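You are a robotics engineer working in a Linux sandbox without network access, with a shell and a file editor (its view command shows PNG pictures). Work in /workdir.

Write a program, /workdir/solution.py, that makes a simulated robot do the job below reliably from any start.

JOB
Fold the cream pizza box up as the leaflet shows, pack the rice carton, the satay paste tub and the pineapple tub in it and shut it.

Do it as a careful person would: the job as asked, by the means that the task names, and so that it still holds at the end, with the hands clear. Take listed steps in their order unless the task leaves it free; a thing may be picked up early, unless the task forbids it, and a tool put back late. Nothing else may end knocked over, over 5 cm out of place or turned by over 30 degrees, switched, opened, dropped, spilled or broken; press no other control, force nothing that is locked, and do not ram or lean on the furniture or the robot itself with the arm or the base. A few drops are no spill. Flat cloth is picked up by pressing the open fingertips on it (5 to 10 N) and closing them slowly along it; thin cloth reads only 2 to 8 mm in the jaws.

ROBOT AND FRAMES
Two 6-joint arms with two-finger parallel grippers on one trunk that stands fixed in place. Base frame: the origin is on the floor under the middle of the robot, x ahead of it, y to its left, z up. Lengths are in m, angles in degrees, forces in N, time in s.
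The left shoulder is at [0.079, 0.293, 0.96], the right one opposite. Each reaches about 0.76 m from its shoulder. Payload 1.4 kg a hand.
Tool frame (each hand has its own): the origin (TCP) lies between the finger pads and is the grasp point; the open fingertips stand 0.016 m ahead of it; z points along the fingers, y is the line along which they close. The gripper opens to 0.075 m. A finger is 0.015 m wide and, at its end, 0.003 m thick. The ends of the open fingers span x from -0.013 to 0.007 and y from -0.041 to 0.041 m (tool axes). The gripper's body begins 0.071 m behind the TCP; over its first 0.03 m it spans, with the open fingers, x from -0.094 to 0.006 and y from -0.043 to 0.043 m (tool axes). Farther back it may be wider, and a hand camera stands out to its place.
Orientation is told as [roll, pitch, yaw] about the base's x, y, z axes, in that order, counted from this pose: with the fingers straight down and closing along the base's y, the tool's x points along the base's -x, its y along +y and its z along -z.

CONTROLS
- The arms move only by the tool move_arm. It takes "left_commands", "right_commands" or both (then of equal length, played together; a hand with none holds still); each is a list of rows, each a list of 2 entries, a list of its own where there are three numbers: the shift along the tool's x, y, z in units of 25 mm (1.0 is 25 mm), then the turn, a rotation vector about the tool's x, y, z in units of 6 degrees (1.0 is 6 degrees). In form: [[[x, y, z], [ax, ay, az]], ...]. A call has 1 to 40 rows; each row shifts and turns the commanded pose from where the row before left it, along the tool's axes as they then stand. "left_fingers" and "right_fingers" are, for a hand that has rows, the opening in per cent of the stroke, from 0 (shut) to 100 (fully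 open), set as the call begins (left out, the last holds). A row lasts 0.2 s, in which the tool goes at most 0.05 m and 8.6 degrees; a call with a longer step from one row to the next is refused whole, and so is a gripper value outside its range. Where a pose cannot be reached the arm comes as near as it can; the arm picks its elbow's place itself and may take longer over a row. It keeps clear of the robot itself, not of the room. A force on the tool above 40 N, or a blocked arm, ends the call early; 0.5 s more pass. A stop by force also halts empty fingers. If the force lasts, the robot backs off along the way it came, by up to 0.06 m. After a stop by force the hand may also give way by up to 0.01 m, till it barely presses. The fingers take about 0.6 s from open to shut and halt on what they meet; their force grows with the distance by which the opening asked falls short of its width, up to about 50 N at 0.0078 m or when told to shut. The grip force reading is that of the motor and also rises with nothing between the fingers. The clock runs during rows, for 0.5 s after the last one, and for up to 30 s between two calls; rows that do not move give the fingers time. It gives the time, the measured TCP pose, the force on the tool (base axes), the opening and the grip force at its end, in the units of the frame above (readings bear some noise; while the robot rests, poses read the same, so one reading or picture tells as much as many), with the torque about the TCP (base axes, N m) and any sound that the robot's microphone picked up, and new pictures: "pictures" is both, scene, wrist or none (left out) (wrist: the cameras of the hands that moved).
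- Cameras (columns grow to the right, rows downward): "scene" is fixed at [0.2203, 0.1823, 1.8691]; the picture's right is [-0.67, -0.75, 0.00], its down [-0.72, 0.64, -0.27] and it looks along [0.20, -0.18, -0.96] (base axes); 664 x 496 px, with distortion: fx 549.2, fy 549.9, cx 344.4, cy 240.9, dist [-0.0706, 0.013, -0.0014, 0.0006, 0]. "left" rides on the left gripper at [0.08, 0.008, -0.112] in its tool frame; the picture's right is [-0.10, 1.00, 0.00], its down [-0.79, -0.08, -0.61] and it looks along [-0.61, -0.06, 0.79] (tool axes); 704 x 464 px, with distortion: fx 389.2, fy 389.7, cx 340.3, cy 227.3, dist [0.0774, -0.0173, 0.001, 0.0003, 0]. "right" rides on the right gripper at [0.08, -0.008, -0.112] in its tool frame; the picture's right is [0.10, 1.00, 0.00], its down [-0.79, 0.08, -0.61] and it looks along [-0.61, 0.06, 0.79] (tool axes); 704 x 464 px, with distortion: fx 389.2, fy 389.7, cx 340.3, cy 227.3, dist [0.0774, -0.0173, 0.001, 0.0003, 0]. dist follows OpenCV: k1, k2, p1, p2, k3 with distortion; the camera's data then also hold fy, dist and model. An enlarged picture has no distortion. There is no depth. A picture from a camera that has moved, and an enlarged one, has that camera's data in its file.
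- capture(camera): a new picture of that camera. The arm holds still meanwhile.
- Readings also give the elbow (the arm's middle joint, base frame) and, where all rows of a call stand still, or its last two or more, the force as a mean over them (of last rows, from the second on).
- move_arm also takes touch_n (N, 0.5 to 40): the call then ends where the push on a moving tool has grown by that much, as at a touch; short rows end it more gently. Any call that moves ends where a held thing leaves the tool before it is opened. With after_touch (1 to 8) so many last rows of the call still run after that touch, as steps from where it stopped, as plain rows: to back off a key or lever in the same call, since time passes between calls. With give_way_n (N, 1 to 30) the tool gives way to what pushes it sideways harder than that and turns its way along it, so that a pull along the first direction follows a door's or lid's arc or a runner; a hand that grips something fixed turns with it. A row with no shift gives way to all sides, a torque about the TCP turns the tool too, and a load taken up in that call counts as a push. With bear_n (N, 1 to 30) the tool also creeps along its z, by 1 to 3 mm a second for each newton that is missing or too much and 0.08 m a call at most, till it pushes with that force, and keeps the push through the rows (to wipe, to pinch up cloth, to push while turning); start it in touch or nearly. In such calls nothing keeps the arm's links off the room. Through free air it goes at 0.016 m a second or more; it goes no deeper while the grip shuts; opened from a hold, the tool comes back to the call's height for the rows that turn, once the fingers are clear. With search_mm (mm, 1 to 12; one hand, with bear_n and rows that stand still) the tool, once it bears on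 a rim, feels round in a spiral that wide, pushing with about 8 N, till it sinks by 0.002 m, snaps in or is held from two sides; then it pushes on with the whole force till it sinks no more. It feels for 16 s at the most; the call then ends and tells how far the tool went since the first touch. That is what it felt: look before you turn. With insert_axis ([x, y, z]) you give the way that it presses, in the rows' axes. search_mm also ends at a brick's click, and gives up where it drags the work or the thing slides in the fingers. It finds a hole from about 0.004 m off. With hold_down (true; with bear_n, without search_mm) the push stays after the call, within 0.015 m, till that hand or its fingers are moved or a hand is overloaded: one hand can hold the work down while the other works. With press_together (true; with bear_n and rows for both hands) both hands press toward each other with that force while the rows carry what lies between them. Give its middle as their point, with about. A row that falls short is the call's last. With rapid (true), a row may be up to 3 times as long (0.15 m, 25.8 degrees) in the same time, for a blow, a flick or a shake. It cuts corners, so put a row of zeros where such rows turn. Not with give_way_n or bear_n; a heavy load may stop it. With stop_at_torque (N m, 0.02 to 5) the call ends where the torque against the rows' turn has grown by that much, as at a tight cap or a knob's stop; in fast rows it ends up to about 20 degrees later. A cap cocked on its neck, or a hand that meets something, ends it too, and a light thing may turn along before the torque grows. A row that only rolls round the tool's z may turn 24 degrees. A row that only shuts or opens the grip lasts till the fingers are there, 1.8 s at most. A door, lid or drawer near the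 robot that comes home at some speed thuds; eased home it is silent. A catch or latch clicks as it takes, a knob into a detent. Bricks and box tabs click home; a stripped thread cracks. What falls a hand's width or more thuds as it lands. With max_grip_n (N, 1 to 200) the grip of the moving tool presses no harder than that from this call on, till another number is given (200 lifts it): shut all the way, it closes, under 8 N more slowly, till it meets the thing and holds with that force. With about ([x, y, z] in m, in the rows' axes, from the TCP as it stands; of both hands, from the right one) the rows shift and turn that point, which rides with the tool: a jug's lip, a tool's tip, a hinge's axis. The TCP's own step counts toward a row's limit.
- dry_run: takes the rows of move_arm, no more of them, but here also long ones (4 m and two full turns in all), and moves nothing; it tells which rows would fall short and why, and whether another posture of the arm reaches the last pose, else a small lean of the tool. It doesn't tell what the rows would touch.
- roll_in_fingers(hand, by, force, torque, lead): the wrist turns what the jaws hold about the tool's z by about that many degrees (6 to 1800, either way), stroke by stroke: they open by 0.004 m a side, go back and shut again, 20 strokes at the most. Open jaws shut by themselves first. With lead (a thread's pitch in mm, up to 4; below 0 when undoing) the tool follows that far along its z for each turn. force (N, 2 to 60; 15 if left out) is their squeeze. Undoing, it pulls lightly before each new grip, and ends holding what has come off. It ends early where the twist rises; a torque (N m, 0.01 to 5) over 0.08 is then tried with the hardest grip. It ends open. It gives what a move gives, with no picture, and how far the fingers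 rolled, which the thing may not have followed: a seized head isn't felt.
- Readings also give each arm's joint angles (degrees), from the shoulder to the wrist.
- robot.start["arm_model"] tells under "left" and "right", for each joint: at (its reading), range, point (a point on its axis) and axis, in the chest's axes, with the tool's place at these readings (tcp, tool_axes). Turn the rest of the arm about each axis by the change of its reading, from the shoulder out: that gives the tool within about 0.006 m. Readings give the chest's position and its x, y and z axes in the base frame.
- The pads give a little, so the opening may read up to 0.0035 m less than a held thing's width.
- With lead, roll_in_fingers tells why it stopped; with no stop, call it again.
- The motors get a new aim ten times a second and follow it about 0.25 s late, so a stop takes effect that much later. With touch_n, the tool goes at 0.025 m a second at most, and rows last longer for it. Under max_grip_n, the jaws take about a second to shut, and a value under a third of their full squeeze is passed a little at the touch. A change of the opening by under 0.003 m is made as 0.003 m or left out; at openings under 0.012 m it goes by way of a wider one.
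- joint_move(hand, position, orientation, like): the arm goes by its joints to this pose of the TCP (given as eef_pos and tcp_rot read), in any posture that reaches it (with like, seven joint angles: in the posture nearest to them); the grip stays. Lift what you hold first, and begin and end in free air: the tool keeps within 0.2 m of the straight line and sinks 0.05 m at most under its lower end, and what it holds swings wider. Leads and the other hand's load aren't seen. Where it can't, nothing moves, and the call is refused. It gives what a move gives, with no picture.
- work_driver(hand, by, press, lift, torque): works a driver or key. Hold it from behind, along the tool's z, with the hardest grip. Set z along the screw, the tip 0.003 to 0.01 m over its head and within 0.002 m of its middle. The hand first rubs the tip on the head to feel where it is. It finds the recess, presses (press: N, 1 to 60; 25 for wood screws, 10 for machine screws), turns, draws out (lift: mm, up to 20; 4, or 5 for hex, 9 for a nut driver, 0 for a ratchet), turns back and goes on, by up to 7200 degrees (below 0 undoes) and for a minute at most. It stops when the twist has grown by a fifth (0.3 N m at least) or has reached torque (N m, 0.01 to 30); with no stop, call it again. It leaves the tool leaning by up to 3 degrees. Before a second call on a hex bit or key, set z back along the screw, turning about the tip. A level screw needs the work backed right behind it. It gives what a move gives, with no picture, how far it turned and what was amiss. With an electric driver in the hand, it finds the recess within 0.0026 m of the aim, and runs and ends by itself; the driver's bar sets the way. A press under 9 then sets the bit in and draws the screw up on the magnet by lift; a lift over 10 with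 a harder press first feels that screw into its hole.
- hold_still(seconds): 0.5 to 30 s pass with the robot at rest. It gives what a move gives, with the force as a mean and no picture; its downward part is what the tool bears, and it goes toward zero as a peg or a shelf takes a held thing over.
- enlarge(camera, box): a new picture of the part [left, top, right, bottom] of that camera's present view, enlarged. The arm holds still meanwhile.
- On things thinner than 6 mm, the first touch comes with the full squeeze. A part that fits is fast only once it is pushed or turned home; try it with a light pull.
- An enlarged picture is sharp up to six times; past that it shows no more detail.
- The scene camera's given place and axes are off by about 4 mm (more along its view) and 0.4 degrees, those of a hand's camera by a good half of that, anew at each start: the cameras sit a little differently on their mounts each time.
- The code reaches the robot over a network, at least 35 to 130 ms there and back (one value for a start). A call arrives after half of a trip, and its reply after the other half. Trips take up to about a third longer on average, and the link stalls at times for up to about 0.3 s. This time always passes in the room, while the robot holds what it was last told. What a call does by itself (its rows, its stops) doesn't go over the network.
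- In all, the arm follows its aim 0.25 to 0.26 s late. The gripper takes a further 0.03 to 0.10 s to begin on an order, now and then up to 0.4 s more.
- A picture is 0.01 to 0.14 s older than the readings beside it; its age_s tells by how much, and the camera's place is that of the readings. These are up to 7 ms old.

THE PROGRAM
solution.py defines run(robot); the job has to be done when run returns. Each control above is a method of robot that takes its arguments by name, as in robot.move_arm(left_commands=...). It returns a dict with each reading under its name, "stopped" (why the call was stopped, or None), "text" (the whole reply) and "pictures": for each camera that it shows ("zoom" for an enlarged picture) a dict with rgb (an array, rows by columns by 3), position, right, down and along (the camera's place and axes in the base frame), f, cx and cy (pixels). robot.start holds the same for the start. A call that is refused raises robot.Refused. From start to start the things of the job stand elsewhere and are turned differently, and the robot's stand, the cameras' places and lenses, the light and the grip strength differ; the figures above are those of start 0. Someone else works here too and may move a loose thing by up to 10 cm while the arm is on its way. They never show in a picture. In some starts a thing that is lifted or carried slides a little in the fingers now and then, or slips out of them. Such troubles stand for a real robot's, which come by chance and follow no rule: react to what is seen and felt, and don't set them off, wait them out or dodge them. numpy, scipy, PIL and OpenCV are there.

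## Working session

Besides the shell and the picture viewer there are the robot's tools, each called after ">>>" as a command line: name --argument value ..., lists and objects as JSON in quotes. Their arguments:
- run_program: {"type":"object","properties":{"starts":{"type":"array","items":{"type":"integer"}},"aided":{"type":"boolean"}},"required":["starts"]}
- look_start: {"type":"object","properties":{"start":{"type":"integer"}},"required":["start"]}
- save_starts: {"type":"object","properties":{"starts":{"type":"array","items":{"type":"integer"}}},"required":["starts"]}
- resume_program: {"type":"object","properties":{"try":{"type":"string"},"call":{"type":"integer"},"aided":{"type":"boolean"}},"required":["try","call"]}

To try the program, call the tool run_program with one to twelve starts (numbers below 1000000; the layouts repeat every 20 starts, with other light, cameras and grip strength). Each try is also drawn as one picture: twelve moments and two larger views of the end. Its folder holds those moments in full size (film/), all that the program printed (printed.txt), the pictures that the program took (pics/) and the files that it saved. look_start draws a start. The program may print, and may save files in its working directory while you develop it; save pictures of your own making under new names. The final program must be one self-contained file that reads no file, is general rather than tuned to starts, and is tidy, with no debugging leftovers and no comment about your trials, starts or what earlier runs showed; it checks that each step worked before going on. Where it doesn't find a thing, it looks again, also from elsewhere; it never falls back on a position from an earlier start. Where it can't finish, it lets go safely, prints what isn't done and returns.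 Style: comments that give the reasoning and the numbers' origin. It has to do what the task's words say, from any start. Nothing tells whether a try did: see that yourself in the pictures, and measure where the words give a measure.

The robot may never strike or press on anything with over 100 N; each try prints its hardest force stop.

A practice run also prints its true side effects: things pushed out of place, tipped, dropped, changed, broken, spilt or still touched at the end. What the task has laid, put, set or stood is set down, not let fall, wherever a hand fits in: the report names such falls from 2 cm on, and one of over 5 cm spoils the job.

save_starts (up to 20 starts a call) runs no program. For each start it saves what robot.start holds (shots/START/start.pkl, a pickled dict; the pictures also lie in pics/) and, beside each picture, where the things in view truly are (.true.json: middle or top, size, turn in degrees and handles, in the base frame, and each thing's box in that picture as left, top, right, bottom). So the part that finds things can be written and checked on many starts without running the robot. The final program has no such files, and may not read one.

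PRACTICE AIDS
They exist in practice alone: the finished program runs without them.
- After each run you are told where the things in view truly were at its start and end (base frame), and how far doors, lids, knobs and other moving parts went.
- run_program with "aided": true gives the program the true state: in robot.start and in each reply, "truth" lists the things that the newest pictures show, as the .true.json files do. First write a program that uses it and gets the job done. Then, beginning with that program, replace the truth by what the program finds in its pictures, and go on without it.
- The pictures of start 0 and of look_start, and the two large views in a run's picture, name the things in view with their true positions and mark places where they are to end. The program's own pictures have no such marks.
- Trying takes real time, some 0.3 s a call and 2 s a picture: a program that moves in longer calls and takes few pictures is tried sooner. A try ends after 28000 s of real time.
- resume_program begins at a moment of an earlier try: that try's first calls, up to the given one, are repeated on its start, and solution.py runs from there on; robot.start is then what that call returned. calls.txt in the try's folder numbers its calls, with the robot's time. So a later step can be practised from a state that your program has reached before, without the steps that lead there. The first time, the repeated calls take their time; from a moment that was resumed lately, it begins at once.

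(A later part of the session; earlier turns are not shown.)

```bash
cd /workdir; cat dev/plan.py dev/exe.py
```

```text
def pads(d,tilts,leans,azs=(0,)):
    """orientations in which a finger's pad faces along the level direction d"""
    g=A([(t,l,a,c) for t in tilts for l in leans for a in azs for c in (-1,1)],float)
    D=col(cosd(g[:,2]))*d+col(sind(g[:,2]))*np.cross(UP,d)
    z0=D*col(sind(g[:,0]))-UP*col(cosd(g[:,0])); x0=col(g[:,3])*np.cross(UP,D); c,s=col(cosd(g[:,1])),col(sind(g[:,1]))
    z,x=z0*c-x0*s,x0*c+z0*s; y=np.cross(z,x)
    return g,np.stack([x,y,z],-1),-np.sign(dot(y,D))
def hand_gap(p,R,gap,pts,tip=None,skip=0):
    """least distance of the points to the hand, for each pose"""
    X=((pts-p[...,None,:])@R).astype(np.float32); d=lambda E,X:(X@E[:,:3].T+E[:,3]).max(-1)
    Y=X.copy(); Y[...,1]=abs(Y[...,1])-gap/2; f=d(_FING,Y)
    if skip: f=np.where(np.linalg.norm(X-tip[...,None,:],axis=-1)<skip,1,f)
    return np.min([f]+[d(E,X) for E in _REST],0).min(-1)
def thin(pts,step):
    return pts[np.unique((pts/step).round().astype(int),axis=0,return_index=True)[1]]
class Option:
    """K ways to lead a tool point through M points"""
    def __init__(s,h,R,tip,P,f,gap,cost,clouds,label=None,skip=.014,margin=5,room=.002):
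        K,M=len(R),P.shape[-2]; R=np.broadcast_to(R[:,None] if R.ndim==3 else R,(K,M,3,3)); tip=A(tip,float)
        tip=np.broadcast_to(tip[:,None] if tip.ndim==2 else tip,(K,M,3)); P=np.broadcast_to(P,(K,M,3)); f=np.broadcast_to(A(f,float),(K,M,3))
        p=P-mv(R,tip); q,m=vik(h,p,R); qc=loaded(h,q,f,tip); off=np.linalg.norm(vfk(h,qc)[0][3][0]-p,axis=-1).max(1)
        m=np.minimum(m,np.minimum(qc-QLO,QHI-qc).min(-1)+3).min(1); low=(p[...,2,None]+R[...,2,:]@LOWPTS.T).min((1,2))
        i=np.flatnonzero((m>margin)&(low>.752)&(off<.108)); s.why=[K,int((m>margin).sum()),len(i)]
        C=vcaps(h,np.concatenate([q[i],qc[i]],1),gap); ok=body_gap(h,C).min(1,initial=1)>0; i,C=i[ok],C[ok]; s.why.append(len(i))
        for j,c in enumerate(clouds):
            j=min(j,M-1)
            for part in np.array_split(c[np.argsort(-c[:,2])],len(c)//200+1):
                if len(part) and len(i): ok=hand_gap(p[i,j],R[i,j],gap,part,tip[i,j],skip)>room; i,C=i[ok],C[ok]
        s.why.append(len(i)); cost=cost+np.clip(15-m,0,None)*.3+off*30; o=np.argsort(cost[i]); i=i[o]; s.C=C[o]
        s.h,s.gap=h,gap; s.p,s.R,s.tip,s.f,s.q,s.qc,s.cost,s.m,s.off=(x[i] for x in (p,R,tip,f,q,qc,cost,m,off))
        s.label=None if label is None else label[i]
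    def way(s,k): return [(s.p[k,j],s.R[k,j],s.f[k,j],s.tip[k,j]) for j in range(s.p.shape[1])]
    def tell(s,k): return f'{s.h} {s.label[k] if s.label is not None else k} cost {s.cost[k]:.1f} m {s.m[k]:.0f} off {s.off[k]*1000:.0f}'
def pair(pairs,want=.012,nw=16):
    best=(30,)
    for W,H in pairs:
        for w in range(min(nw,len(W.cost))):
            i=np.arange(len(H.cost)); d=np.ones(len(i)); M=W.q.shape[1]
            for j in [M-1,2*M-1,M//2,M+M//2]+list(range(2*M)):
                c=W.cost[w]+H.cost[i]+np.maximum(0,want-d)*1000; ok=c<best[0]; i,d=i[ok],d[ok]
                if not len(i): break
                d=np.minimum(d,vapart(H.C[i,j//M],W.C[w,j]))
            else:
                c=W.cost[w]+H.cost[i]+np.maximum(0,want-d)*1000; k=c.argmin()
                if c[k]<best[0]: best=c[k],W,w,H,i[k],d[k]
    if len(best)==1: raise SystemError('no plan '+' | '.join(f'{x.h} {x.why}' for p in pairs for x in p))
    c,W,w,H,o,d=best; print('PLAN',W.tell(w),'| hold',H.tell(o),'| apart',round(d*1000))
    return W,w,H,o
def holders(h,F,spots,N,cl,leans=(0,15,30,45),side=(0,0,0)):
    g,R=hands(F,leans,range(0,360,45),range(0,360,30)); n=len(g); spots=A(spots,float)
    P=np.repeat(A([F.P(*s[:2],3) for s in spots]),n,0)[:,None]; lab=np.c_[np.repeat(spots[:,:2],n,0),np.tile(g,(len(spots),1))]
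    cl=thin(cl[cl[:,2]>.7455],.006)
    return Option(h,np.tile(R,(len(spots),1,1)),T0,P,A(side)-N*UP,0,np.repeat(spots[:,2],n)+lab[:,2]*.02,[cl],lab,skip=0,room=.005)
def fam(n): return [n]+[k for c,P in PANELS.items() if P[0]==n for k in fam(c)]
def raised(F,st,names=None):
    c=cloud(F,st,names); return c[c[:,2]>.7445]
def side_path(s,a0,a1=176,y=-45):
    """finger tip (x,z), force (x,z) and angle for overfolding a side"""
    out=[]
    for a in list(np.arange(a0,a1-5,12.))+[a1]:
        c,n=A([cosd(a),sind(a)]),A([-sind(a),cosd(a)]); deep=np.interp(a,[60,90],[16,9])
        edge=44.8*c-1.5*n+A([-deep*sind(8),-deep]); face=np.interp(a,[90,130,176],[36,38,36])*c-2.5*n; w=np.clip((a-78)/12,0,1)
        P=edge*(1-w)+face*w+[81.5,1.5]; P[1]=max(P[1],2); f=np.interp(a,[60,100],[6,7.5])*n-np.interp(a,[20,60],[4,0])*c
        out.append((a,A([s*P[0],y,P[1]]),A([s*f[0],0,f[1]])))
    return out
def plan_side(F,st,s,a0,N=18):
    n='side'+'-+'[s>0]; pairs=[]; others=raised(F,st,[k for k in PANELS if k not in fam(n)])
    cl=np.vstack([others]+[cloud(F,{**st,n:a},fam(n)) for a in (90,115,140,170)])
    for h,e in (('right',-1),('left',1)):
        g,R,sg=pads(-s*F.ex,(4,8,12),(0,15,30,42)); gap=.045; ys=(20,45,65); tip=np.c_[np.where(g[:,1]>0,.005,0),sg*gap/2,0*sg+.015]
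        paths=[side_path(s,a0,y=e*y) for y in ys]; rep_=lambda x:np.repeat(A(x),len(g),0); til=lambda x:np.concatenate([x]*len(ys))
        W=Option(h,til(R),til(tip),rep_([[F.P(*p) for _,p,_ in path] for path in paths]),A([F.R@f for _,_,f in paths[0]]),gap,til(abs(g[:,0]-8)*.1+g[:,1]*.02)+rep_(ys)*.02,[others]*len(paths[0]),np.c_[til(g),rep_(ys)*e]); W.angles=[a for a,_,_ in paths[0]]
        pairs.append((W,holders(OTHER[h],F,[(s*x,-e*v,v*.03+(15-x)*.04) for x in (15,-10) for v in (15,40,65)],N,cl,side=s*F.ex*4)))
    return pair(pairs)
def tipped(F,st,s,a):
    """points of the blank while all but side s is swung up by a about that side's crease"""
    n='side'+'-+'[s>0]; piv=F.P(s*81.5,0,1.5); c=cloud(F,st,[k for k in PANELS if k not in fam(n)])
    c=piv+(c-piv)@rv(s*F.ey,a).T; return c[c[:,2]>.7455]
def plan_seesaw(F,st,s,top=50,N=20):
    b=st.get('side'+'+-'[s>0],0); angs=[0,3,6,10,15,21,28,35,42,top]; pairs=[]; piv=F.P(s*81.5,0,1.5); d=s*F.ex
    cl=np.vstack([tipped(F,st,s,a) for a in (top/2,top+8)])
    for h in ('right','left'):
        g,R,sg=pads(d,(8,14),(0,15,30,42)); gap=.06; ys=(-70,-30,15,60); tip=np.c_[np.where(g[:,1]>0,.005,0),sg*gap/2,0*sg+.015]
        deep=min(10,44.8*sind(b)); e=[F.P(-s*(81.5+44.8*cosd(b)),y,1+44.8*sind(b)) for y in ys]
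        P=A([[piv+rv(s*F.ey,a)@(x-piv)-UP*deep/1000 for a in angs] for x in e]); f=A([rv(s*F.ey,a)@(d*np.interp(a,[20,50],[7,4])+UP*min(2,a*.2)) for a in angs])
        rep_=lambda x:np.repeat(A(x),len(g),0); til=lambda x:np.concatenate([x]*len(ys))
        W=Option(h,til(R),til(tip),rep_(P),f,gap,til(abs(g[:,0]-14)*.05+g[:,1]*.03)+abs(rep_(ys)-20)*.015,[],np.c_[til(g),rep_(ys)]); W.angles=angs
        pairs.append((W,holders(OTHER[h],F,[(s*94,v,abs(v-30)*.02) for v in (-60,-30,0,30,60)],N,cl)))
    return pair(pairs)
def _edge(a,b,n): return np.linspace(a,b,n)
FPTS=np.vstack([_edge((x0,s*3,16),(x1,s*y1,z1),34) for s in (-1,1) for x0,x1,y1,z1 in ((6,7,25,-52),(-6,-94,20,-35),(0,-30,25,-52))]+[_edge((-6,0,16),(-94,0,-35),34)])/1000
def touch_path(F,st,n,spot,angles,R):
    """where the shut fingers' tip has to be to bear on panel n's outer face at spot"""
    P=[]; C=[]; N=[]; poly=PANELS[n][3]; X=(FPTS-T0)@np.swapaxes(R,-1,-2)@F.R*1000
    for j,a in enumerate(angles):
        Q,t=posed({**st,n:a})[n]; sp=A(spot,float); sp=sp[j] if sp.ndim==2 else sp; Y=(X if X.ndim==3 else X[:,j])@Q+[*sp,0]
        c=Y[np.arange(len(Y)),np.where(_inside(poly,Y),Y[...,2],-99).argmax(-1)]; C.append(c); N.append(F.R@Q[:,2])
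        P.append(F.P(*(Q@[*sp,0]+t))-c[:,2:]*N[-1]/1000)
    return np.stack(P,1),np.stack(C,1),A(N)
def hold_spots(kind):
    if kind=='f': return [(x,y,abs(y-60)*.005+abs(x)*.01) for x in (-35,0,35) for y in (20,60,108)]
    return [(x,y,abs(y+40)*.005+abs(x)*.01) for x in (-35,0,35) for y in (-10,-45,-110)]
def plan_ear(F,st,n,top=156,N=12):
    s=1 if n[-1]=='+' else -1; e=-1 if n[0]=='f' else 1; a0=min(st.get(n,0),60)-16; angs=np.linspace(a0,top,int((top-a0)/20)+2); pairs=[]
    g,R0=hands(F,(0,12,24,36),range(0,360,30),range(0,360,20)); ks=(0,.3,.6,.9)
    R=np.concatenate([A([rv(UP,s*e*k*(a-70)) for a in angs])[None]@R0[:,None] for k in ks]); g=np.c_[np.tile(g,(len(ks),1)),np.repeat(ks,len(R0))]
    P,C,Nn=touch_path(F,st,n,(s*95,e*124),angs,R); lever=abs(C[...,1])-83.5; tipping=(abs(C[...,0])-81.5)/np.maximum(lever,1)*cosd(angs)
    cost=np.clip(tipping.max(1)-.35,0,9)*6+np.clip(-tipping.min(1)-.35,0,9)*1.5+C[...,2].mean(1)*.1+g[:,0]*.01+g[:,3]*.5
    ok=(lever.min(1)>18)&(cost<9); g,R,P,cost=np.c_[g,tipping.max(1),tipping.min(1)][ok].round(2),R[ok],P[ok],cost[ok]
    others=thin(raised(F,st,[k for k in PANELS if k!=n]),.006); cl=np.vstack([others]+[cloud(F,{**st,n:a},[n]) for a in (60,110,150)])
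    for h in ('right','left'):
        W=Option(h,R,T0,P,Nn*1.5,0,cost,[others]*len(angs),g,skip=0,room=.003); W.angles=angs
        pairs.append((W,holders(OTHER[h],F,hold_spots(n[0]),N,cl,leans=(0,20,40))))
    return pair(pairs)
def many(g,R,tip,paths,ys):
    rep_=lambda x:np.repeat(A(x),len(g),0); til=lambda x:np.concatenate([x]*len(ys))
    return til(R),til(tip),rep_(paths),til(g),rep_(ys)
def front_holders(h,F,st,N):
    return holders(h,F,[(x,y,abs(y-20)*.01+abs(x)*.01) for x in (-35,0,35) for y in (-5,20,45)],N,np.vstack([raised(F,st),cloud(F,{**st,'front':90},fam('front'))]),leans=(0,15,30,45),side=-F.ey*2)
def plan_front_lift(F,st,top):
    a0=st.get('front',0); angs=[a0,a0+3,a0+6]+list(np.arange(a0+11,top,7.))+[top]; pairs=[]; deep=min(14,95*sind(max(a0,0)))
    g,R,sg=pads(F.ey,(6,12),(0,15,30,42)); gap=.06; xs=(-12,12); tip=np.c_[np.where(g[:,1]>0,.005,0),sg*gap/2,0*sg+.015]
    paths=[[F.P(x,-86.5-95*cosd(a),1+95*sind(a)-deep) for a in angs] for x in xs]
    f=A([rv(-F.ex,a)@(F.ey*np.interp(a,[25,60],[6,1.5])+UP*np.interp(a-a0,[0,10],[0,2.8])) for a in angs])
    R,tip,P,g,x=many(g,R,tip,paths,xs)
    for h in ('right','left'):
        W=Option(h,R,tip,P,f,gap,abs(g[:,0]-12)*.05+g[:,1]*.03,[raised(F,st,[k for k in PANELS if k not in fam('front')])]*len(angs),np.c_[g,x]); W.angles=angs
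        pairs.append((W,front_holders(OTHER[h],F,st,14)))
    return pair(pairs)
def roll_path():
    return [(-165,50),(-140,72),(-112,84),(-88,86),(-74,82),(-62,72),(-55,65),(-61,62),(-58,53),(-57,44),(-57,34),(-58,24),(-59,18)]
def plan_roll(F,st):
    pairs=[]; g,R,sg=pads(F.ey,(0,),(0,)); gap=.035; xs=(-10,); tip=np.c_[np.where(g[:,1]>0,.005,0),-sg*gap/2,0*sg+.015]
    paths=[[F.P(x,y,z) for y,z in roll_path()] for x in xs]
    f=A([F.R@A([0,y,z]) for y,z in [(0,0),(2,2),(3,1),(3,0),(5,-2),(4,-5),(3,-6),(0,-6),(0,-9),(0,-11),(0,-9),(0,-7),(0,-6)]])
    R,tip,P,g,x=many(g,R,tip,paths,xs)
    for h in ('right','left'):
        W=Option(h,R,tip,P,f,gap,abs(g[:,0])*.05+g[:,1]*.03+abs(x)*.01,[raised(F,st,['side-','side+','bear-','bear+'])]*len(f),np.c_[g,x],room=.006)
        pairs.append((W,front_holders(OTHER[h],F,st,14)))
    return pair(pairs)
def plan_front_lift(F,st,top):
    angs=[0,2,4,7,11,16,22]+list(np.arange(29,top,7.))+[top]; pairs=[]; gap=.07
    T=[posed({'front':a,'top':.47*min(a,14),'inner':.39*min(a,14)})['inner'] for a in angs]
    for s in (-1,):
        g,R,sg=pads(-s*F.ex,(8,13),(0,15,30,42)); tip=np.c_[np.where(g[:,1]>0,.005,0),sg*gap/2,0*sg+.015]
        P=A([F.P(*(Q@[s*76.5,-172,1]+t)) for Q,t in T]); f=A([-s*F.ex*5+F.R@A([0,sind(a),cosd(a)])*min(3.1,a*.25) for a in angs])
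        for h in ('right','left'):
            W=Option(h,R,tip,P,f,gap,abs(g[:,0]-13)*.05+g[:,1]*.03,[raised(F,st,[k for k in PANELS if k not in fam('front')])]*len(angs),g); W.angles=angs; W.out=s*F.ex
            pairs.append((W,holders(OTHER[h],F,[(x,y,abs(y+30)*.03+abs(x)*.01) for x in (-35,0,35) for y in (-45,-25,-5,20)],20,np.vstack([raised(F,st),cloud(F,{**st,'front':top},fam('front'))]),leans=(0,15,30,45),side=s*F.ex*3)))
    return pair(pairs)

def plan_tuck(F,st,h,p,R,N=24):
    W=Option(h,R[None],T0,(p+R@T0)[None],(0,0,0),.012,A([0.]),[],margin=0)
    g,Rs=hands(F,(0,15,30,45),range(0,360,30),range(0,360,20)); xs=(-60,-40,40,55,68); n=len(g)
    P=np.repeat(A([F.P(x,-80,50) for x in xs]),n,0)[:,None]; lab=np.c_[np.repeat(xs,n),np.tile(g,(len(xs),1))]
    H=Option(OTHER[h],np.tile(Rs,(len(xs),1,1)),T0,P,-N*UP,0,lab[:,1]*.02+abs(lab[:,0])*.02+abs(cosd(lab[:,3])),[],lab)
    return pair([(W,H)])
def parkpose(h): sg=SG[h]; return A([.27,.42*sg,1.0]),rpy(0,0,30*sg)
def travel(b,h,p,R,f=None,up=.06,top=.86):
    p0,R0=b.true(h); b.trim[h]=np.zeros(6); a=p0+UP*max(0,min(.12,max(top-p0[2],up*(p0[2]<.9)))); c=p+UP*max(0,top-p[2])
    while ik(h,a,R0)[1]<1 and a[2]>p0[2]: a=a-UP*.01
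    qa,qb=ik(h,a,R0)[0],ik(h,c,R)[0]; n=int(abs(qb-qa).max()/6)+1
    way=[(a,R0)]+[fk(h,qa+(qb-qa)*k/n)[:2] for k in range(1,n+1)]; z0=min(a[2],c[2])
    way=[(x+UP*max(0,z0-x[2]),X) for x,X in way]
    b.move(h,way[0],step=.04); b.move(h,way[1:]+[(p,R)],f,step=.04)
def park(b,*hs):
    for h in hs: travel(b,h,*parkpose(h))
    print('parked',hs,b.last['t'])
def resumed(robot,cal=14):
    b=CBot(robot,CAL[cal])
    for h in b.cmd: b.cmd[h]=b.aim(h,*parkpose(h))
    return b
def press(b,H,o):
    p,R,f,tip=H.way(o)[0]; h=H.h; travel(b,h,p+UP*.03,R,0); b.move(h,(p+UP*.008,R)); b.settle(h)
    b.move(h,[(p,R),(p,R,-5*UP,tip)],step=.004); b.move(h,(p,R,f,tip),step=.01)
def unpress(b,h):
    p,R=b.want[h]; b.move(h,[(p,R,-2*UP,T0),(p+UP*.03,R)],step=.01)
def lead(b,h,steps,tol=.003,n=3,fmax=14,gain=.7,each=None,**kw):
    """steps: p,R,f,tip,free"""
    off=b.trim[h].copy()
    for i,(p,R,f,tip,u) in enumerate(steps):
        p=p+f*.0006; goal=p+R@tip; u=A(u,float)
        for k in range(n):
            t,T=b.true(h); e=goal-t-T@tip; pp=p-u*(u@e)*(k>0); q=ik(h,pp,R)[0]; J=fk(h,q)[2]
            ff=np.degrees(J.T@np.r_[f,np.cross(R@tip,f)]/KQ)
            b.play({h:b.line(b.cmd[h],fk(h,q-b.dq(h,q)+ff+off)[:2],.02)},**kw)
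            if b.last['stopped'] or 'out of reach' in b.last['text'] or 'other arm' in b.last['text']: raise SystemError('short')
            t,T=b.true(h); e=goal-t-T@tip; slack=u*(u@e); e=e-slack
            new=off+gain*(ik(h,p-slack,R)[0]-ik(h,t,T)[0]); tot=np.linalg.norm(np.linalg.lstsq(J.T,KQ*np.radians(new+ff),rcond=None)[0][:3])
            if tot<max(fmax,np.linalg.norm(f)+3): off=new
            if np.linalg.norm(e)<tol: break
        b.want[h]=(p,R)
        if each: each(i,k)
def shot(b,F,tag,*names,cams=('right',)):
    for c in cams: b.snap(c,c[0]+tag)
    bx=b.T['box']; print('  ##',tag,'t',b.last['t'],' '.join(f"{k}={b.T[TRUE[k]]['now']}{'' if TRUE[k] in b.new else '?'}" if TRUE[k] in b.T else '' for k in names),'box',F.inv(A(bx['centre'])),bx['yaw'],bx['tilt'])
def reframe(b): bx=b.T['box']; return Frame(bx['centre'],bx['yaw'])
def overfold_side(b,F,st,s,a0,N=22):
    W,w,H,o=plan_side(F,st,s,a0,N); h=W.h; n='side'+'-+'[s>0]; way=W.way(w); press(b,H,o); b.tips(H.h,F)
    p,R,f,tip=way[0]; out=s*F.ex
    travel(b,h,p+out*.012+UP*.03,R,60); b.move(h,(p+out*.012,R)); b.settle(h); b.move(h,(p,R,-out*4,tip),step=.005); b.tips(h,F)
    steps=[(p,R,f,tip,(0,0,0)) for (p,R,f,tip),a in zip(way,W.angles)]
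    def each(i,k): b.tips(h,F,f'{W.angles[i]:.0f} {k}'); i%2 or shot(b,F,f'{n}{i}',n,'fear'+n[-1],'bear'+n[-1],cams=(h,))
    lead(b,h,steps,each=each); p,R,f,tip=way[-1]
    b.move(h,(p,R,-UP*14,tip),step=.01); b.tips(h,F); shot(b,F,n+'down',n,cams=(h,))
    b.move(h,[w[:2] for w in way[:5:-1]]+[(way[6][0]+out*.012+UP*.04,R)],step=.01); shot(b,F,n+'rel',n,'fear'+n[-1],'bear'+n[-1],cams=(h,))
    park(b,h); unpress(b,H.h); park(b,H.h)
def seesaw(b,F,st,s,top=50):
    W,w,H,o=plan_seesaw(F,st,s,top); h=W.h; n='side'+'-+'[s>0]; way=W.way(w); press(b,H,o); b.tips(H.h,F)
    p,R,f,tip=way[0]; out=-s*F.ex; flat=st.get('side'+'+-'[s>0],0)<3
    travel(b,h,p+out*.007+UP*.03,R,80); b.move(h,(p+out*.007+UP*.008,R)); b.settle(h)
    b.move(h,[(p+out*.007,R),(p+out*.007,R,-UP*2*flat,tip)],step=.003); b.move(h,(p,R,f-UP*2*flat,tip),step=.004); b.tips(h,F)
    for i,j in ((1,4),(4,7),(7,10)):
        b.move(h,way[i:j],step=.01); b.tips(h,F); shot(b,F,f'ss{n}{i}',n,'side'+'+-'[s>0],'back','lid','wing'+n[-1],cams=(h,H.h))
    p=way[3][0]; b.move(h,[(w[0],R,w[2]*.5,tip) for w in way[:3:-1]]+[(p+out*.015,R),(p+out*.015+UP*.04,R)],step=.02); shot(b,F,f'ss{n}rel',n,'back','lid','wing'+n[-1],cams=(h,H.h))
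    park(b,h); unpress(b,H.h); park(b,H.h); shot(b,F,f'ss{n}end',n,'back','lid','wing'+n[-1],cams=('scene',))
def state(b): return {k:b.T[v]['now'] for k,v in TRUE.items() if v in b.T}
def look(b,tag=''):
    b.snap('scene'); print('  ##',tag,{k:v for k,v in state(b).items() if abs(v)>1},'unseen',[k for k,v in TRUE.items() if v not in b.new],b.T['box']['centre'],b.T['box']['yaw']); return reframe(b),state(b)
def fold_ear(b,F,st,n):
    W,w,H,o=plan_ear(F,st,n); h=W.h; way=W.way(w); press(b,H,o); p,R,f,tip=way[0]
    travel(b,h,p+UP*.05,R,0); b.move(h,(p,R)); b.settle(h,1)
    def each(i,k): i%3 or shot(b,F,f'{n}{i}',n,'side'+n[-1],cams=(h,))
    lead(b,h,[x+((0,0,0),) for x in way[1:]],n=2,each=each); b.r.hold_still(seconds=5); b.tips(h,F); shot(b,F,n+'top',n,'side'+n[-1],cams=(h,))
    back=[x[:2] for x,a in zip(way,W.angles) if a>60][::-1]; b.move(h,back+[(back[-1][0]+UP*.05,back[-1][1])],step=.02); shot(b,F,n+'rel',n,'side'+n[-1],cams=(h,))
    park(b,h); unpress(b,H.h); park(b,H.h); st[n]=b.T[TRUE[n]]['now']
FR=('front','top','inner')
def lift_front(b,F,st,top):
    W,w,H,o=plan_front_lift(F,st,top); h=W.h; way=W.way(w); press(b,H,o); b.tips(H.h,F)
    p,R,f,tip=way[0]; out=W.out; flat=st.get('front',0)<3
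    travel(b,h,p+out*.007+UP*.03,R,80); b.move(h,(p+out*.007+UP*.008,R)); b.settle(h)
    b.move(h,[(p+out*.007,R),(p+out*.007,R,-UP*2*flat,tip)],step=.003); b.move(h,(p,R,f-UP*2*flat,tip),step=.004); b.tips(h,F)
    for i in range(1,len(way),2):
        b.move(h,way[i:i+2],step=.01); b.tips(h,F); shot(b,F,f'fl{top}_{i}',*FR,cams=(h,))
    b.r.hold_still(seconds=4)
    back=[(x[0],R,x[2]*.5,tip) for x,a in zip(way,W.angles) if a>top*.4][::-1]; p=back[-1][0]
    b.move(h,back+[(p+out*.02,R),(p+out*.02+UP*.04,R)],step=.02); shot(b,F,f'fl{top}rel',*FR,cams=(h,))
    park(b,h); unpress(b,H.h); park(b,H.h); st.update({k:b.T[TRUE[k]]['now'] for k in FR})
def roll(b,F,st):
    W,w,H,o=plan_roll(F,st); h=W.h; way=W.way(w); press(b,H,o); b.tips(H.h,F); p,R,f,tip=way[0]
    travel(b,h,p-F.ey*.02,R,47); b.move(h,(p,R)); b.settle(h)
    def each(i,k): b.tips(h,F,f'{i} {k}'); shot(b,F,f'roll{i}',*FR,'side-','side+','fear-','fear+',cams=(h,))
    lead(b,h,[x+((0,0,0),) for x in way[1:]],n=2,each=each,fmax=18); p,R,f,tip=way[-1]
    b.trim[h]*=0; q=p+F.ey*(-82-F.inv(p)[1])/1000+UP*.003; bar=T0
    b.move(h,(q+F.ey*.006,R,-UP*8,tip),32,hold=3); b.tips(h,F); shot(b,F,'pinch0',*FR,cams=(h,))
    b.move(h,(q+F.ey*.006,R),hold=1); b.move(h,(q,R),0,hold=5); b.tips(h,F); shot(b,F,'pinch1',*FR,cams=(h,))
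    for D,N in ((0,18),(0,13),(0,10),(0,7),(12,30),(14,18),(14,13),(14,10),(14,7),(14,4)):
        b.move(h,(q,R,-UP*D,bar),0,hold=5,step=.005,max_grip_n=N); b.tips(h,F); shot(b,F,f'relax{D}_{N}',*FR,cams=(h,))
    b.move(h,(q,R),40,hold=3); b.move(h,(q+UP*.07,R)); shot(b,F,f'pinchrel',*FR,'side-','side+','fear-','fear+',cams=(h,))
    park(b,h); unpress(b,H.h); park(b,H.h)
```

```bash
cd /workdir; cat dev/lidp.py; for i in 20 23 24 25 26 27; do echo "#e$i"; cat dev/e$i.py; done; cat dev/L.py dev/chk.py; ls runs | tail -14
```

```text
TRAY={'side-':90,'side+':90,'fear-':90,'fear+':90,'bear-':91,'bear+':91,'front':90,'top':90,'inner':90}
def lid_axes(F,st,s):
    """origin on wing s's crease at the lid's hinge; u toward the lid's middle, v inner normal, k along the crease"""
    Q,t=posed(st)['lid']; R=F.R@Q; return F.P(*(Q@[s*77,131.5,1.5]+t)),-s*R[:,0],R[:,2],R[:,1]
def swung(st,i): return {**st,'back':st['back']+.55*i,'lid':st['lid']+.45*i}
def twist_grid(F,st,s,lean,ph,io,d=26,k0=130):
    p=np.zeros((len(ph),len(io),3)); R=np.zeros((len(ph),len(io),3,3))
    for j,i in enumerate(io):
        o,u,v,k=lid_axes(F,swung(st,i),s); w=-u*col(cosd(ph))+v*col(sind(ph))
        z=-(k*cosd(lean)+w*sind(lean)); x=-w*cosd(lean)+k*sind(lean); R[:,j]=np.stack([x,np.cross(z,x),z],-1); p[:,j]=o+(w*d+k*k0)/1000-z*.016
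    return p,R
def flap_grid(F,st,c,lean,ph,io,d=16):
    p=np.zeros((len(ph),len(io),3)); R=np.zeros((len(ph),len(io),3,3))
    for j,i in enumerate(io):
        Q,t=posed(swung(st,i))['lid']; X=F.R@Q; w=X[:,1]*col(cosd(ph))+X[:,2]*col(sind(ph)); e=c*X[:,0]
        z=-w*cosd(lean)-e*sind(lean); x=e*cosd(lean)-w*sind(lean); R[:,j]=np.stack([x,np.cross(z,x),z],-1); p[:,j]=F.P(*(Q@[c*10,294.6,1.5]+t))+w*d/1000-z*.016
    return p,R
def best_path(m,io):
    """cheapest path through the grid, one row a step"""
    cost=np.clip(20-m,0,None)**2+(m<3)*1e4+abs(io)*.5; V=cost[0]+(io!=0)*1e6; back=[]
    for r in cost[1:]:
        T=A([V,np.r_[V[1:],1e9]+3,np.r_[1e9,V[:-1]]+3]); back.append(np.arange(len(io))+A([0,1,-1])[T.argmin(0)]); V=r+T.min(0)
    j=[V.argmin()]
    for b in back[::-1]: j.append(b[j[-1]])
    j=A(j[::-1]); return j,m[np.arange(len(j)),j].min()
def margin(h,p,R,gap=.01):
    q,m=vik(h,p,R); return np.minimum(m,body_gap(h,vcaps(h,q,gap))*1000+5)
def front_grip(F,lean=25,c=-1,x=0,z=20):
    e=c*F.ex; R=tool(-UP*cosd(lean)-e*sind(lean),e); return F.P(x,-83,z)-R@A(T0),R
def lift_way(F,st,angs,deep,follow,tilt,gap=.06,lean=0,H=3.5):
    g,R,sg=pads(-F.ey,(tilt,),(lean,)); i=int(np.argmin(R[:,:,0]@F.ex)); R=R[i]; tip=A([0,sg[i]*gap/2,.015]); way=[]; a0=angs[0]
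    for a in angs:
        Q,t=posed({'back':min(a,90),'lid':max(a-90,0)})['flap']; Rr=rv(F.ex,follow*(a-a0))@R; n=F.R@Q[:,2]; k=F.R@Q[:,1]; w=np.clip((a-70)/20,0,1)
        P=F.P(*(Q@[0,331,1]+t))+(Rr[:,2]*(1-w)-k*w)*deep/1000
        way.append((P-Rr@tip,Rr,-k*H*np.interp(a,[30,75],[1,0])+n*min(1.4,(a-a0)*.12),tip))
    return way
LID=('back','lid','flap','wing-','wing+')
def hold_front(b,F,N=8):
    p,R=front_grip(F); travel(b,'right',p+UP*.05,R,50); b.move('right',(p+UP*.03,R)); b.settle('right'); b.move('right',(p,R),step=.01); b.move('right',(p,R),0,hold=3,max_grip_n=30)
    b.move('right',(p,R,-UP*N,T0),step=.01); b.tips('right',F)
def raise_lid(b,F,a0,top,cams=('left',)):
    h='left'; flat=a0<3
    way=lift_way(F,{},[0,1.5,3,5,8,12,17,23,30,top],0,.55,4) if flat else lift_way(F,{},[a0,a0+2,a0+5]+list(np.arange(a0+10,top,7.))+[top],12,-.28,16,.035)
    p,R,f,tip=way[0]; out=F.ey
    travel(b,h,p+out*.007+UP*.03,R,80 if flat else 47); b.move(h,(p+out*.007+UP*.008,R)); b.settle(h)
    b.move(h,[(p+out*.007,R),(p+out*.007,R,-UP*2*flat,tip)],step=.003); b.move(h,(p,R,f-UP*2*flat,tip),step=.004); b.tips(h,F)
    for i in range(1,len(way),3):
        b.move(h,way[i:i+3],step=.012); b.tips(h,F); shot(b,F,f'lid{top}_{i}',*LID,cams=cams)
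    back=way[:len(way)//3:-1]; p,R=back[-1][:2]
    b.move(h,[x[:2] for x in back]+[(p+out*.03,R),(p+out*.03+UP*.04,R)],step=.03)
def carry(b,F,G,N=0):
    n=int(max(abs(G.yaw-F.yaw)/6,np.linalg.norm(G.c-F.c)/.015))+1
    b.move('right',[front_grip(Frame(F.c+(G.c-F.c)*k/n,F.yaw+(G.yaw-F.yaw)*k/n),z=22) for k in range(n+1)]); b.settle('right'); b.move('right',(*front_grip(G),-UP*N,T0))
def twist(b,F,st,n,top,lean,cams=('left',),**kw):
    h='left'; a0=st.get(n,0); ph=np.linspace(a0,top,int((top-a0)/8)+2); io=np.arange(-36,25,6)
    p,R=flap_grid(F,st,-1,lean,ph,io,**kw) if n=='flap' else twist_grid(F,st,1 if n[-1]=='+' else -1,lean,ph,io,**kw)
    j,m=best_path(margin(h,p,R),io); way=[(p[i,k],R[i,k]) for i,k in enumerate(j)]; print('twist',n,'margin',round(m),io[j]); p,R=way[0]; z=R[:,2]
    travel(b,h,p-z*.05,R,45,top=p[2]+.05); b.move(h,(p-z*.03,R)); b.settle(h); b.move(h,(p,R),step=.01); b.settle(h,1); shot(b,F,f'{n}0',*LID,cams=cams); b.move(h,(p,R),0,hold=4,max_grip_n=200); b.tips(h,F)
    for i in range(1,len(way),3):
        b.move(h,way[i:i+3],step=.012); b.tips(h,F,f'{ph[min(i+2,len(ph)-1)]:.0f}'); print('      M',A(b.last[h+'_moment']),'rot err',round(ang(b.true(h)[1],b.want[h][1]),1)); shot(b,F,f'{n}{i}',*LID,cams=cams)
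    back=[w for w,a in zip(way,ph) if a>.6*(top-20)][::-1]; p,R=back[-1]
    b.move(h,back); b.move(h,(p,R),35,hold=2); b.move(h,(p-R[:,2]*.06,R),step=.015); shot(b,F,f'{n}rel',*LID,cams=cams)
def again(robot,cal=14):
    b=CBot(robot,CAL[cal]); b.cmd=dict(CMD); return b
#e20
def run(robot):
    b=CBot(robot,CAL[14]); park(b,'left','right')
    seesaw(b,*look(b),1)
    seesaw(b,*look(b),-1)
    F,st=look(b); overfold_side(b,F,st,1,st['side+'])
    F,st=look(b); overfold_side(b,F,st,-1,st['side-']); look(b)
#e23
def run(robot):
    b=resumed(robot); st={'side-':89.4,'side+':72.7,'fear-':-31.4,'bear-':-31.5,'fear+':83}
    for n in ('fear-','bear+','bear-'):
        F,s=look(b); fold_ear(b,F,st,n); st['side'+n[-1]]=b.T[TRUE['side'+n[-1]]]['now']
    look(b)
#e24
def run(robot):
    b=resumed(robot); st={'side-':83.9,'side+':75.8,'fear-':91.2,'fear+':83.1,'bear-':91.9,'bear+':93.0}
    F,s=look(b); lift_front(b,F,st,80)
    if st['front']<25: return
    F,s=look(b); roll(b,F,st); look(b)
#e25
def run(robot):
    b=resumed(robot); st={'side-':83.9,'side+':75.8,'fear-':91.2,'fear+':83.1,'bear-':91.9,'bear+':93.0,'front':41.2}
    F,s=look(b); roll(b,F,st); look(b); b.zoom(F.P(0,60,0),.25,'zend')
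#e26
def run(robot):
    b=resumed(robot); F,st=look(b); hold_front(b,F); F,st=look(b)
    raise_lid(b,F,0,38,cams=('scene',)); F,st=look(b)
    raise_lid(b,F,7,106,cams=()); park(b,'left'); F,st=look(b); b.zoom(F.P(0,60,0),.25,'zup')
    G=Frame((.42,.06),50); carry(b,F,G); F,st=look(b); b.snap('right'); st=state(b); print(st); b.zoom(F.P(0,60,0),.25,'zturn')
    twist(b,F,st,'wing+',156,25); park(b,'left'); F,st=look(b); b.snap('right'); st=state(b)
    twist(b,F,st,'wing-',156,25); park(b,'left'); F,st=look(b); b.zoom(F.P(0,60,0),.25,'zend')
#e27
def run(robot):
    b=again(robot); F,st=look(b); st={'back':30.3,'lid':11.5,'wing+':81.4}
    twist(b,F,st,'wing+',168,30,d=29,k0=133); park(b,'left'); F,s=look(b); st['wing+']=s['wing+']
    twist(b,F,st,'wing+',180,38,d=29,k0=133); park(b,'left'); F,s=look(b)
import glob,json,time
for _f in ('base','kin','vk','model','pnp','arm','plan','exe','lidp','caps','chk'): exec(open(f'/workdir/dev/{_f}.py').read())
print=builtins.print
# offline checker + renderer
from scipy.spatial import ConvexHull
CAPS=[(0,0,[-35,-35,-250],[-15,7,-35],35),(0,0,[0,-9,9],[-5,11,7],39),(1,0,[-5,21,-54],[-15,-9,-24],28),(1,0,[-72,0,-1],[8,0,-2],33),(2,0,[0,0,0],[0,0,60],30),
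 (3,0,[-91,-46,-83],[-91,46,-83],3),(3,0,[-44,-44,-96],[-44,44,-96],3),(3,0,[-4,-45,-77],[-4,45,-77],3),(3,0,[-91,-46,-83],[-4,-45,-77],3),(3,0,[-91,46,-83],[-4,45,-77],3),(3,0,[-21,0,-134],[79,0,-118],6),(3,0,[86,0,-110],[97,0,-124],12)]
for s in (-1,1): CAPS+=[(3,s,[8,2*s,18],[-3,16*s,-48],2),(3,s,[-3,4*s,14],[-88,11*s,-48],2),(3,s,[13,29*s,-43],[-96,24*s,-53],2),(3,s,[0,3*s,14],[-96,24*s,-53],2),(3,s,[5,3*s,14],[10,27*s,-45],2)]
_CL=A([c[0] for c in CAPS]); _CS=A([c[1] for c in CAPS]); _CP=A([[c[2],c[3]] for c in CAPS])/1000.; _CR=A([c[4] for c in CAPS])/1000.
def caps(h,p,R,g=0):
    Lk=links(h,p,R); O=A([l[0] for l in Lk])[_CL]; Q=A([l[1] for l in Lk])[_CL]; P=_CP.copy(); P[:,:,1]+=(_CS*g/2)[:,None]
    return np.einsum('cij,ckj->cki',Q,P)+O[:,None]
def apart(l,r):
    a=caps('left',*l); b=caps('right',*r)
    d=segdist(a[:,None,0],a[:,None,1],b[None,:,0],b[None,:,1])-_CR[:,None]-_CR[None]
    k=np.unravel_index(d.argmin(),d.shape); return round(d.min()*1000),(int(k[0]),int(k[1]))
def _cyl(a,b,r,n=10):
    a,b=A(a,float),A(b,float); z=unit(b-a); x=unit(np.cross(z,[.3,.5,.8])); y=np.cross(z,x); c=[r*(np.cos(t)*x+np.sin(t)*y) for t in np.arange(n)*2*np.pi/n]
    return A([e+k for e in (a,b) for k in c])
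def solids(h,p,R,g=0):
    out=[]; T=lambda v:p+A(v)@R.T/1000
    for s in (-1,1):
        y=lambda v:s*(g*500+v)
        out.append(T([(6,y(0),16),(-6,y(0),16),(6,y(3),16),(-6,y(3),16),(7,y(0),-50),(7,y(25),-50),(-94,y(0),-35),(-94,y(0),-52),(-94,y(22),-36),(-94,y(25),-52)]))
    out.append(T([(x,y,z) for x in (-94,6) for y in (-43,43) for z in (-55,-101)]))
    out.append(T(_cyl((-44,0,-101),(-44,0,-190),30)))
    out.append(T([(x,y,z) for x in (70,100) for y in (-21,21) for z in (-105,-135)])); out.append(T(_cyl((-21,0,-134),(79,0,-122),8)))
    c=caps(h,p,R,g); q,_,_,(S,E,J4,W)=ik(h,p,R)
    out+=[_cyl(*c[3],.033),_cyl(J4,W,.028),_cyl(E,J4,.033),_cyl(S,E,.035)]
    return out
def low(h,p,R,g=0): return round((min(s[:,2].min() for s in solids(h,p,R,g)[2:8])-.74)*1000)
def check(h,p,R,g=0):
    q,m,reach,_=ik(h,p,R); return f'{h[0]} q {q.round(0)} m {m:.0f} reach {reach*1000:.0f} low {low(h,p,R,g)}'
def box_solids(F,angles):
    out=[]
    for n,(Q,t) in posed(angles).items():
        v=A([(x,y,z) for x,y in PANELS[n][3] for z in (0,TH)])@Q.T+t; out.append(F.c+v@F.R.T/1000)
    return out
def render(groups,look,az,el,size=500,span=.5):
    d=A([cosd(el)*cosd(az),cosd(el)*sind(az),sind(el)]); rt=unit(np.cross(UP,d)); up=np.cross(d,rt); sc=size/span
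    im=np.full((size,size,3),235,np.uint8); zb=np.full((size,size),-9.); yy,xx=np.mgrid[:size,:size]
    for col,ss in groups:
        for v in ss:
            H=ConvexHull(v,qhull_options='QJ'); P=np.c_[(v-look)@rt*sc+size/2,-(v-look)@up*sc+size/2,(v-look)@d]
            for tri,eq in zip(H.simplices,H.equations):
                if eq[:3]@d<=1e-3: continue
                a=P[tri]; x0,y0=np.clip(np.floor(a[:,:2].min(0)).astype(int),0,size); x1,y1=np.clip(np.ceil(a[:,:2].max(0)).astype(int)+1,0,size)
                M=np.c_[a[:,:2],np.ones(3)]
                if x1<=x0 or y1<=y0 or abs(np.linalg.det(M))<1e-3: continue
                w=np.stack([xx[y0:y1,x0:x1],yy[y0:y1,x0:x1],np.ones((y1-y0,x1-x0))],-1)@np.linalg.inv(M); z=w@a[:,2]; m=(w.min(-1)>=-1e-6)&(z>zb[y0:y1,x0:x1])
                zb[y0:y1,x0:x1][m]=z[m]; im[y0:y1,x0:x1][m]=np.clip(A(col)*(.55+.3*eq[:3]@d+.25*eq[:3]@unit([.3,.2,1])),0,255)
    e=(abs(cv2.Laplacian(zb,cv2.CV_64F))>.004); im[e]//=2
    return im
def scene(F,angles,l=None,r=None,views=((180,35),(-90,20),(180,89)),**kw):
    G=[((120,190,235),box_solids(F,angles))]
    if l: G.append(((220,150,120),solids('left',*l)))
    if r: G.append(((130,200,130),solids('right',*r)))
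    return np.hstack([render(G,F.c+[0,0,.06],a+F.yaw,e,**kw) for a,e in views])
040_start14
041_start14
042_start14
043_start14
044_start14
045_start14
046_start14
047_start14
048_start14
049_start14
050_start14
051_start14
052_start14
053_start14
```

```bash
cd /workdir; ls runs/052_start14 runs/053_start14; ls v; dev/lg 052 | head -80
```

```text
runs/052_start14:
calls.txt
data.pkl
film
film.png
log.txt
lwing+0.pkl
lwing+0.png
lwing+1.pkl
lwing+1.png
lwing+10.pkl
lwing+10.png
lwing+13.pkl
lwing+13.png
lwing+16.pkl
lwing+16.png
lwing+19.pkl
lwing+19.png
lwing+4.pkl
lwing+4.png
lwing+7.pkl
lwing+7.png
lwing+rel.pkl
lwing+rel.png
lwing-0.pkl
lwing-0.png
lwing-1.pkl
lwing-1.png
lwing-10.pkl
lwing-10.png
lwing-13.pkl
lwing-13.png
lwing-16.pkl
lwing-16.png
lwing-19.pkl
lwing-19.png
lwing-4.pkl
lwing-4.png
lwing-7.pkl
lwing-7.png
lwing-rel.pkl
lwing-rel.png
pics
printed.txt
slid38_1.pkl
slid38_1.png
slid38_4.pkl
slid38_4.png
slid38_7.pkl
slid38_7.png
solution.py
zend.pkl
zend.png
zturn.pkl
zturn.png
zup.pkl
zup.png

runs/053_start14:
calls.txt
data.pkl
film
film.png
log.txt
lwing+0.pkl
lwing+0.png
lwing+1.pkl
lwing+1.png
lwing+10.pkl
lwing+10.png
lwing+4.pkl
lwing+4.png
lwing+7.pkl
lwing+7.png
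lwing+rel.pkl
lwing+rel.png
pics
printed.txt
solution.py
blank.png
f0.png
f1.png
f10.png
f11.png
f12.png
f13.png
f14.png
f15.png
f16.png
f17.png
f18.png
f19.png
f2.png
f20.png
f21.png
f22.png
f23.png
f24.png
f25.png
f26.png
f27.png
f28.png
f29.png
f3.png
f30.png
f31.png
f32.png
f33.png
f34.png
f35.png
f36.png
f37.png
f38.png
f39.png
f4.png
f40.png
f41.png
f42.png
f43.png
f5.png
f6.png
f7.png
f8.png
f9.png
g.png
leaf.png
m0.png
m12.png
m18.png
m6.png
top.png
  ##  {'front': 89.3, 'top': 89.2, 'fear-': 89.6, 'bear-': 91.8, 'bear+': 92.9} unseen ['inner', 'side-', 'side+', 'fear+'] [0.385, 0.034, 0.741] -3.0
 r t 631.3 [ -2.4 -90.3  16.7] [ -2.4 -81.5  16.7] F [1. 1. 9.] gap 0.0088 34.6
  ##  {'front': 89.6, 'top': 89.7, 'inner': 90.9, 'side-': 90.0, 'side+': 89.2, 'fear-': 89.6, 'bear-': 91.7, 'bear+': 92.8} unseen ['lid', 'fear+', 'wing-', 'wing+'] [0.385, 0.032, 0.741] -3.0
 l t 641.3 [ -0.8 270.5   5.4] [ -0.3 331.    0.7] F [-2.  4.  4.]
 l t 642.6 [ -1.4 269.7  18.1] [ -0.8 330.4  16.6] F [ 1.  3. -1.]
  ## lid38_1 t 642.6 back=0.4? lid=1.5 flap=0.1 wing-=1.0 wing+=0.9 box [0. 0. 1.] -3.0 0
 l t 644.3 [ -1.  260.5  62.8] [ -0.3 320.9  68.2] F [-2.  4.  0.]
  ## lid38_4 t 644.3 back=0.4? lid=8.8 flap=0.5 wing-=1.0 wing+=0.9 box [0. 0. 1.] -3.0 0
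 l t 646.7 [  0.2 220.2 129.4] [  0.8 278.4 146.2] F [-2.  3.  1.]
  ## lid38_7 t 646.7 back=0.4? lid=27.9 flap=2.2 wing-=1.0 wing+=0.9 box [0. 0. 1.] -3.0 0
  ##  {'front': 89.7, 'top': 89.8, 'inner': 90.9, 'lid': 5.8, 'side-': 90.0, 'side+': 89.2, 'fear-': 89.6, 'bear-': 91.7, 'bear+': 92.8} unseen ['back', 'fear+', 'bear+'] [0.385, 0.032, 0.742] -3.0
 l t 658.5 [ -1.7 295.3  25.4] [ -1.6 329.6  15.3] F [-0.  5.  0.]
 l t 660.1 [ -0.6 287.5  67.3] [ -0.7 321.4  56.1] F [ 2.  5. -0.]
  ## lid106_1 t 660.1 back=0.4? lid=14.7 flap=0.5 wing-=0.9 wing+=0.9 box [ 0.1 -1.   1. ] -3.0 0
 l t 662.5 [ -2.8 231.5 149.1] [ -3.1 263.1 133. ] F [ 1.  1. -0.]
  ## lid106_4 t 662.5 back=0.4? lid=26.6 flap=1.7 wing-=0.9 wing+=0.9 box [ 0.1 -1.   3. ] -3.0 1
 l t 665.0 [ -0.3 173.  212.8] [ -0.5 203.1 194.2] F [-0.  1.  0.]
  ## lid106_7 t 665.0 back=0.4? lid=27.8 flap=2.0 wing-=0.9 wing+=0.9 box [ 0.1 -1.   3. ] -3.0 1
 l t 667.4 [  1.3  94.9 248.4] [  1.1 123.2 227.1] F [1. 0. 0.]
  ## lid106_10 t 667.4 back=0.4? lid=28.4 flap=2.0 wing-=0.9 wing+=0.9 box [ 0.1 -1.   3. ] -3.0 1
 l t 669.5 [  2.2  23.8 252.6] [  2.4  49.7 228.5] F [-1.  1.  0.]
  ## lid106_13 t 669.5 back=0.4? lid=28.2 flap=1.9 wing-=0.9 wing+=0.9 box [ 0.1 -1.   2. ] -3.0 1
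 l t 670.6 [  2.9   8.1 249.3] [  3.1  33.5 224.6] F [3. 0. 1.]
  ## lid106_16 t 670.6 back=0.4? lid=28.2 flap=1.9 wing-=0.9 wing+=0.9 box [ 0.1 -1.   2. ] -3.0 0
parked ('left',) 677.9
  ##  {'front': 89.7, 'top': 89.9, 'inner': 90.7, 'back': 30.5, 'lid': 11.5, 'flap': 1.4, 'side-': 90.0, 'side+': 89.2, 'fear-': 89.6, 'bear-': 91.7, 'bear+': 92.7} unseen ['lid', 'fear+', 'wing-', 'w
  ##  {'front': 89.5, 'top': 89.8, 'inner': 90.8, 'back': 30.2, 'lid': 11.5, 'flap': 1.4, 'side-': 90.0, 'side+': 89.2, 'fear-': 89.6, 'bear-': 91.7, 'bear+': 92.7} unseen ['lid', 'fear+', 'wing-', 'w
{'front': 89.5, 'top': 89.8, 'inner': 90.8, 'back': 30.2, 'lid': 11.5, 'flap': 1.4, 'side-': 90.0, 'side+': 89.2, 'fear-': 89.6, 'bear-': 91.7, 'bear+': 92.7, 'wing-': 0.9, 'wing+': 0.9}
twist wing+ margin 10 [ 0  6  6  6  6  6  6  6  6  6  6  6  6  6  6  6  6  6  6  6 12]
  ## wing+0 t 691.8 back=30.2? lid=11.4 flap=1.4 wing-=0.9? wing+=0.9 box [0. 0. 4.] 51.0 1
 l t 693.7 [103.4 220.8 111.2] [103.4 222.2 109.7] F [ 0.  0. -0.] gap 0.0021 53.9
24 l t 695.6 [100.5 201.8 129.2] [101.3 203.3 127.9] F [-2. -0. -0.] gap 0.0021 53.9
      M [0.01 0.03 0.18] rot err 1.7
  ## wing+1 t 695.6 back=30.2? lid=12.8 flap=1.4 wing-=0.9? wing+=21.6 box [-0.1 -1.4  4. ] 51.0 1
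47 l t 697.6 [ 95.1 195.4 134.6] [ 96.6 196.5 133.6] F [ 2. -0. -0.] gap 0.0021 53.9
      M [-0.09  0.05  0.21] rot err 1.6
  ## wing+4 t 697.6 back=30.2? lid=13.6 flap=1.4 wing-=0.9? wing+=44.7 box [-0.1 -1.4  3. ] 51.0 1
71 l t 699.6 [ 85.8 191.3 138.8] [ 87.8 191.9 138.3] F [ 0. -1. -0.] gap 0.0021 54.3
      M [-0.08  0.06  0.16] rot err 1.4
  ## wing+7 t 699.6 back=30.2? lid=14.1 flap=1.4 wing-=0.9? wing+=68.5 box [-0.1 -1.4  3. ] 51.0 1
94 l t 701.6 [ 74.9 190.7 139.4] [ 77.  190.6 139.4] F [0. 2. 0.] gap 0.0021 53.9
      M [-0.19 -0.01  0.1 ] rot err 1.2
  ## wing+10 t 701.6 back=30.2? lid=14.6 flap=1.4 wing-=0.9? wing+=92.4 box [-0.1 -1.4  3. ] 51.0 1
117 l t 703.6 [ 66.2 193.  137.6] [ 68.  192.3 138.2] F [ 0. -1.  0.] gap 0.0021 54.5
      M [-0.08  0.03  0.1 ] rot err 1.1
  ## wing+13 t 703.6 back=30.2? lid=14.6 flap=1.4 wing-=0.9 wing+=115.6 box [-0.1 -1.4  3. ] 50.0 1
140 l t 705.5 [ 57.3 198.  133.1] [ 58.7 196.8 134.2] F [ 1. -1.  2.] gap 0.0021 53.8
      M [-0.16  0.11 -0.04] rot err 1.1
  ## wing+16 t 705.5 back=30.2? lid=14.9 flap=1.4 wing-=0.9 wing+=139.2 box [-0.1 -1.4  3. ] 50.0 1
156 l t 707.1 [ 53.5 190.5 138.5] [ 54.4 188.9 139.6] F [2. 1. 0.] gap 0.0021 54.1
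      M [-0.22  0.07  0.14] rot err 1.3
  ## wing+19 t 707.1 back=30.2? lid=16.6 flap=-9.6 wing-=0.9 wing+=153.8 box [-0.1 -1.4  3. ] 50.0 1
  ## wing+rel t 714.6 back=30.2? lid=11.5 flap=-1.3 wing-=0.9? wing+=81.4 box [-0.1 -1.4  3. ] 50.0 1
parked ('left',) 719.2
  ##  {'front': 89.5, 'top': 89.4, 'inner': 91.2, 'back': 30.3, 'lid': 11.5, 'flap': -1.3, 'side-': 90.0, 'side+': 89.1, 'fear-': 89.6, 'fear+': 89.6, 'bear-': 91.7, 'bear+': 92.7, 'wing+': 81.4} unse
twist wing- margin -7 [ 0  6 12 18 18 18 18 18 18 18 18 18 18 18 18 18 18 18 18 18 18]
   >> left hand out of reach, approached as far as the arm can: row 23 (row 23: the arm would meet the robot's body; short by 0.011 m and 6.0 degrees)
   >> left hand out of reach, approached as far as the arm can: row 3 (row 3: the arm would meet the robot's body; short by 0.009 m and 0.0 degrees)
  ## wing-0 t 730.2 back=30.3? lid=12.2 flap=-1.3 wing-=0.9 wing+=81.4? box [ 0.8 -7.2  3. ] 49.0 1
 l t 732.4 [-79.3 226.4 136.2]  F [-1.  0.  0.]
24 l t 734.2 [-69.8 177.3 162.9]  F [ 0.  0. -0.]
      M [-0.02 -0.02  0.01] rot err 10.2
  ## wing-1 t 734.2 back=30.3? lid=10.9 flap=-1.3 wing-=0.9 wing+=81.4? box [ 0.8 -7.2  3. ] 49.0 1
47 l t 736.2 [-60.3 171.5 165. ]  F [ 0.  1. -0.]
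      M [ 0.   -0.07  0.  ] rot err 10.2
  ## wing-4 t 736.2 back=30.3? lid=10.9 flap=-1.3 wing-=0.9 wing+=81.4? box [ 1.6 -6.5  3. ] 49.0 1
71 l t 738.2 [-50.6 169.5 165.8]  F [-0. -1. -1.]
      M [0.03 0.   0.01] rot err 10.2
  ## wing-7 t 738.2 back=30.3? lid=10.9 flap=-1.3 wing-=0.9 wing+=81.4 box [ 1.6 -6.5  3. ] 49.0 1
94 l t 740.2 [-41.9 171.3 164. ]  F [-0.  0.  0.]
      M [ 0.01 -0.01 -0.03] rot err 10.5
  ## wing-10 t 740.2 back=30.3? lid=10.9 flap=-1.3 wing-=0.9 wing+=81.4 box [ 1.6 -6.5  3. ] 49.0 1
117 l t 742.3 [-34.  177.7 161.9]  F [ 0. -2.  1.]
      M [0.02 0.01 0.  ] rot err 10.6
  ## wing-13 t 742.3 back=30.3? lid=10.9 flap=-1.3 wing-=0.9 wing+=81.4 box [ 1.6 -6.5  3. ] 49.0 1
140 l t 744.3 [-29.1 186.9 158. ]  F [0. 0. 0.]
      M [ 0.03  0.01 -0.02] rot err 10.7
  ## wing-16 t 744.3 back=30.3? lid=10.9 flap=-1.3 wing-=0.9 wing+=81.4 box [ 1.6 -6.5  3. ] 49.0 1
156 l t 745.9 [-27.4 193.7 154.9]  F [ 2. -2.  0.]
      M [ 0.05  0.08 -0.02] rot err 10.8
```

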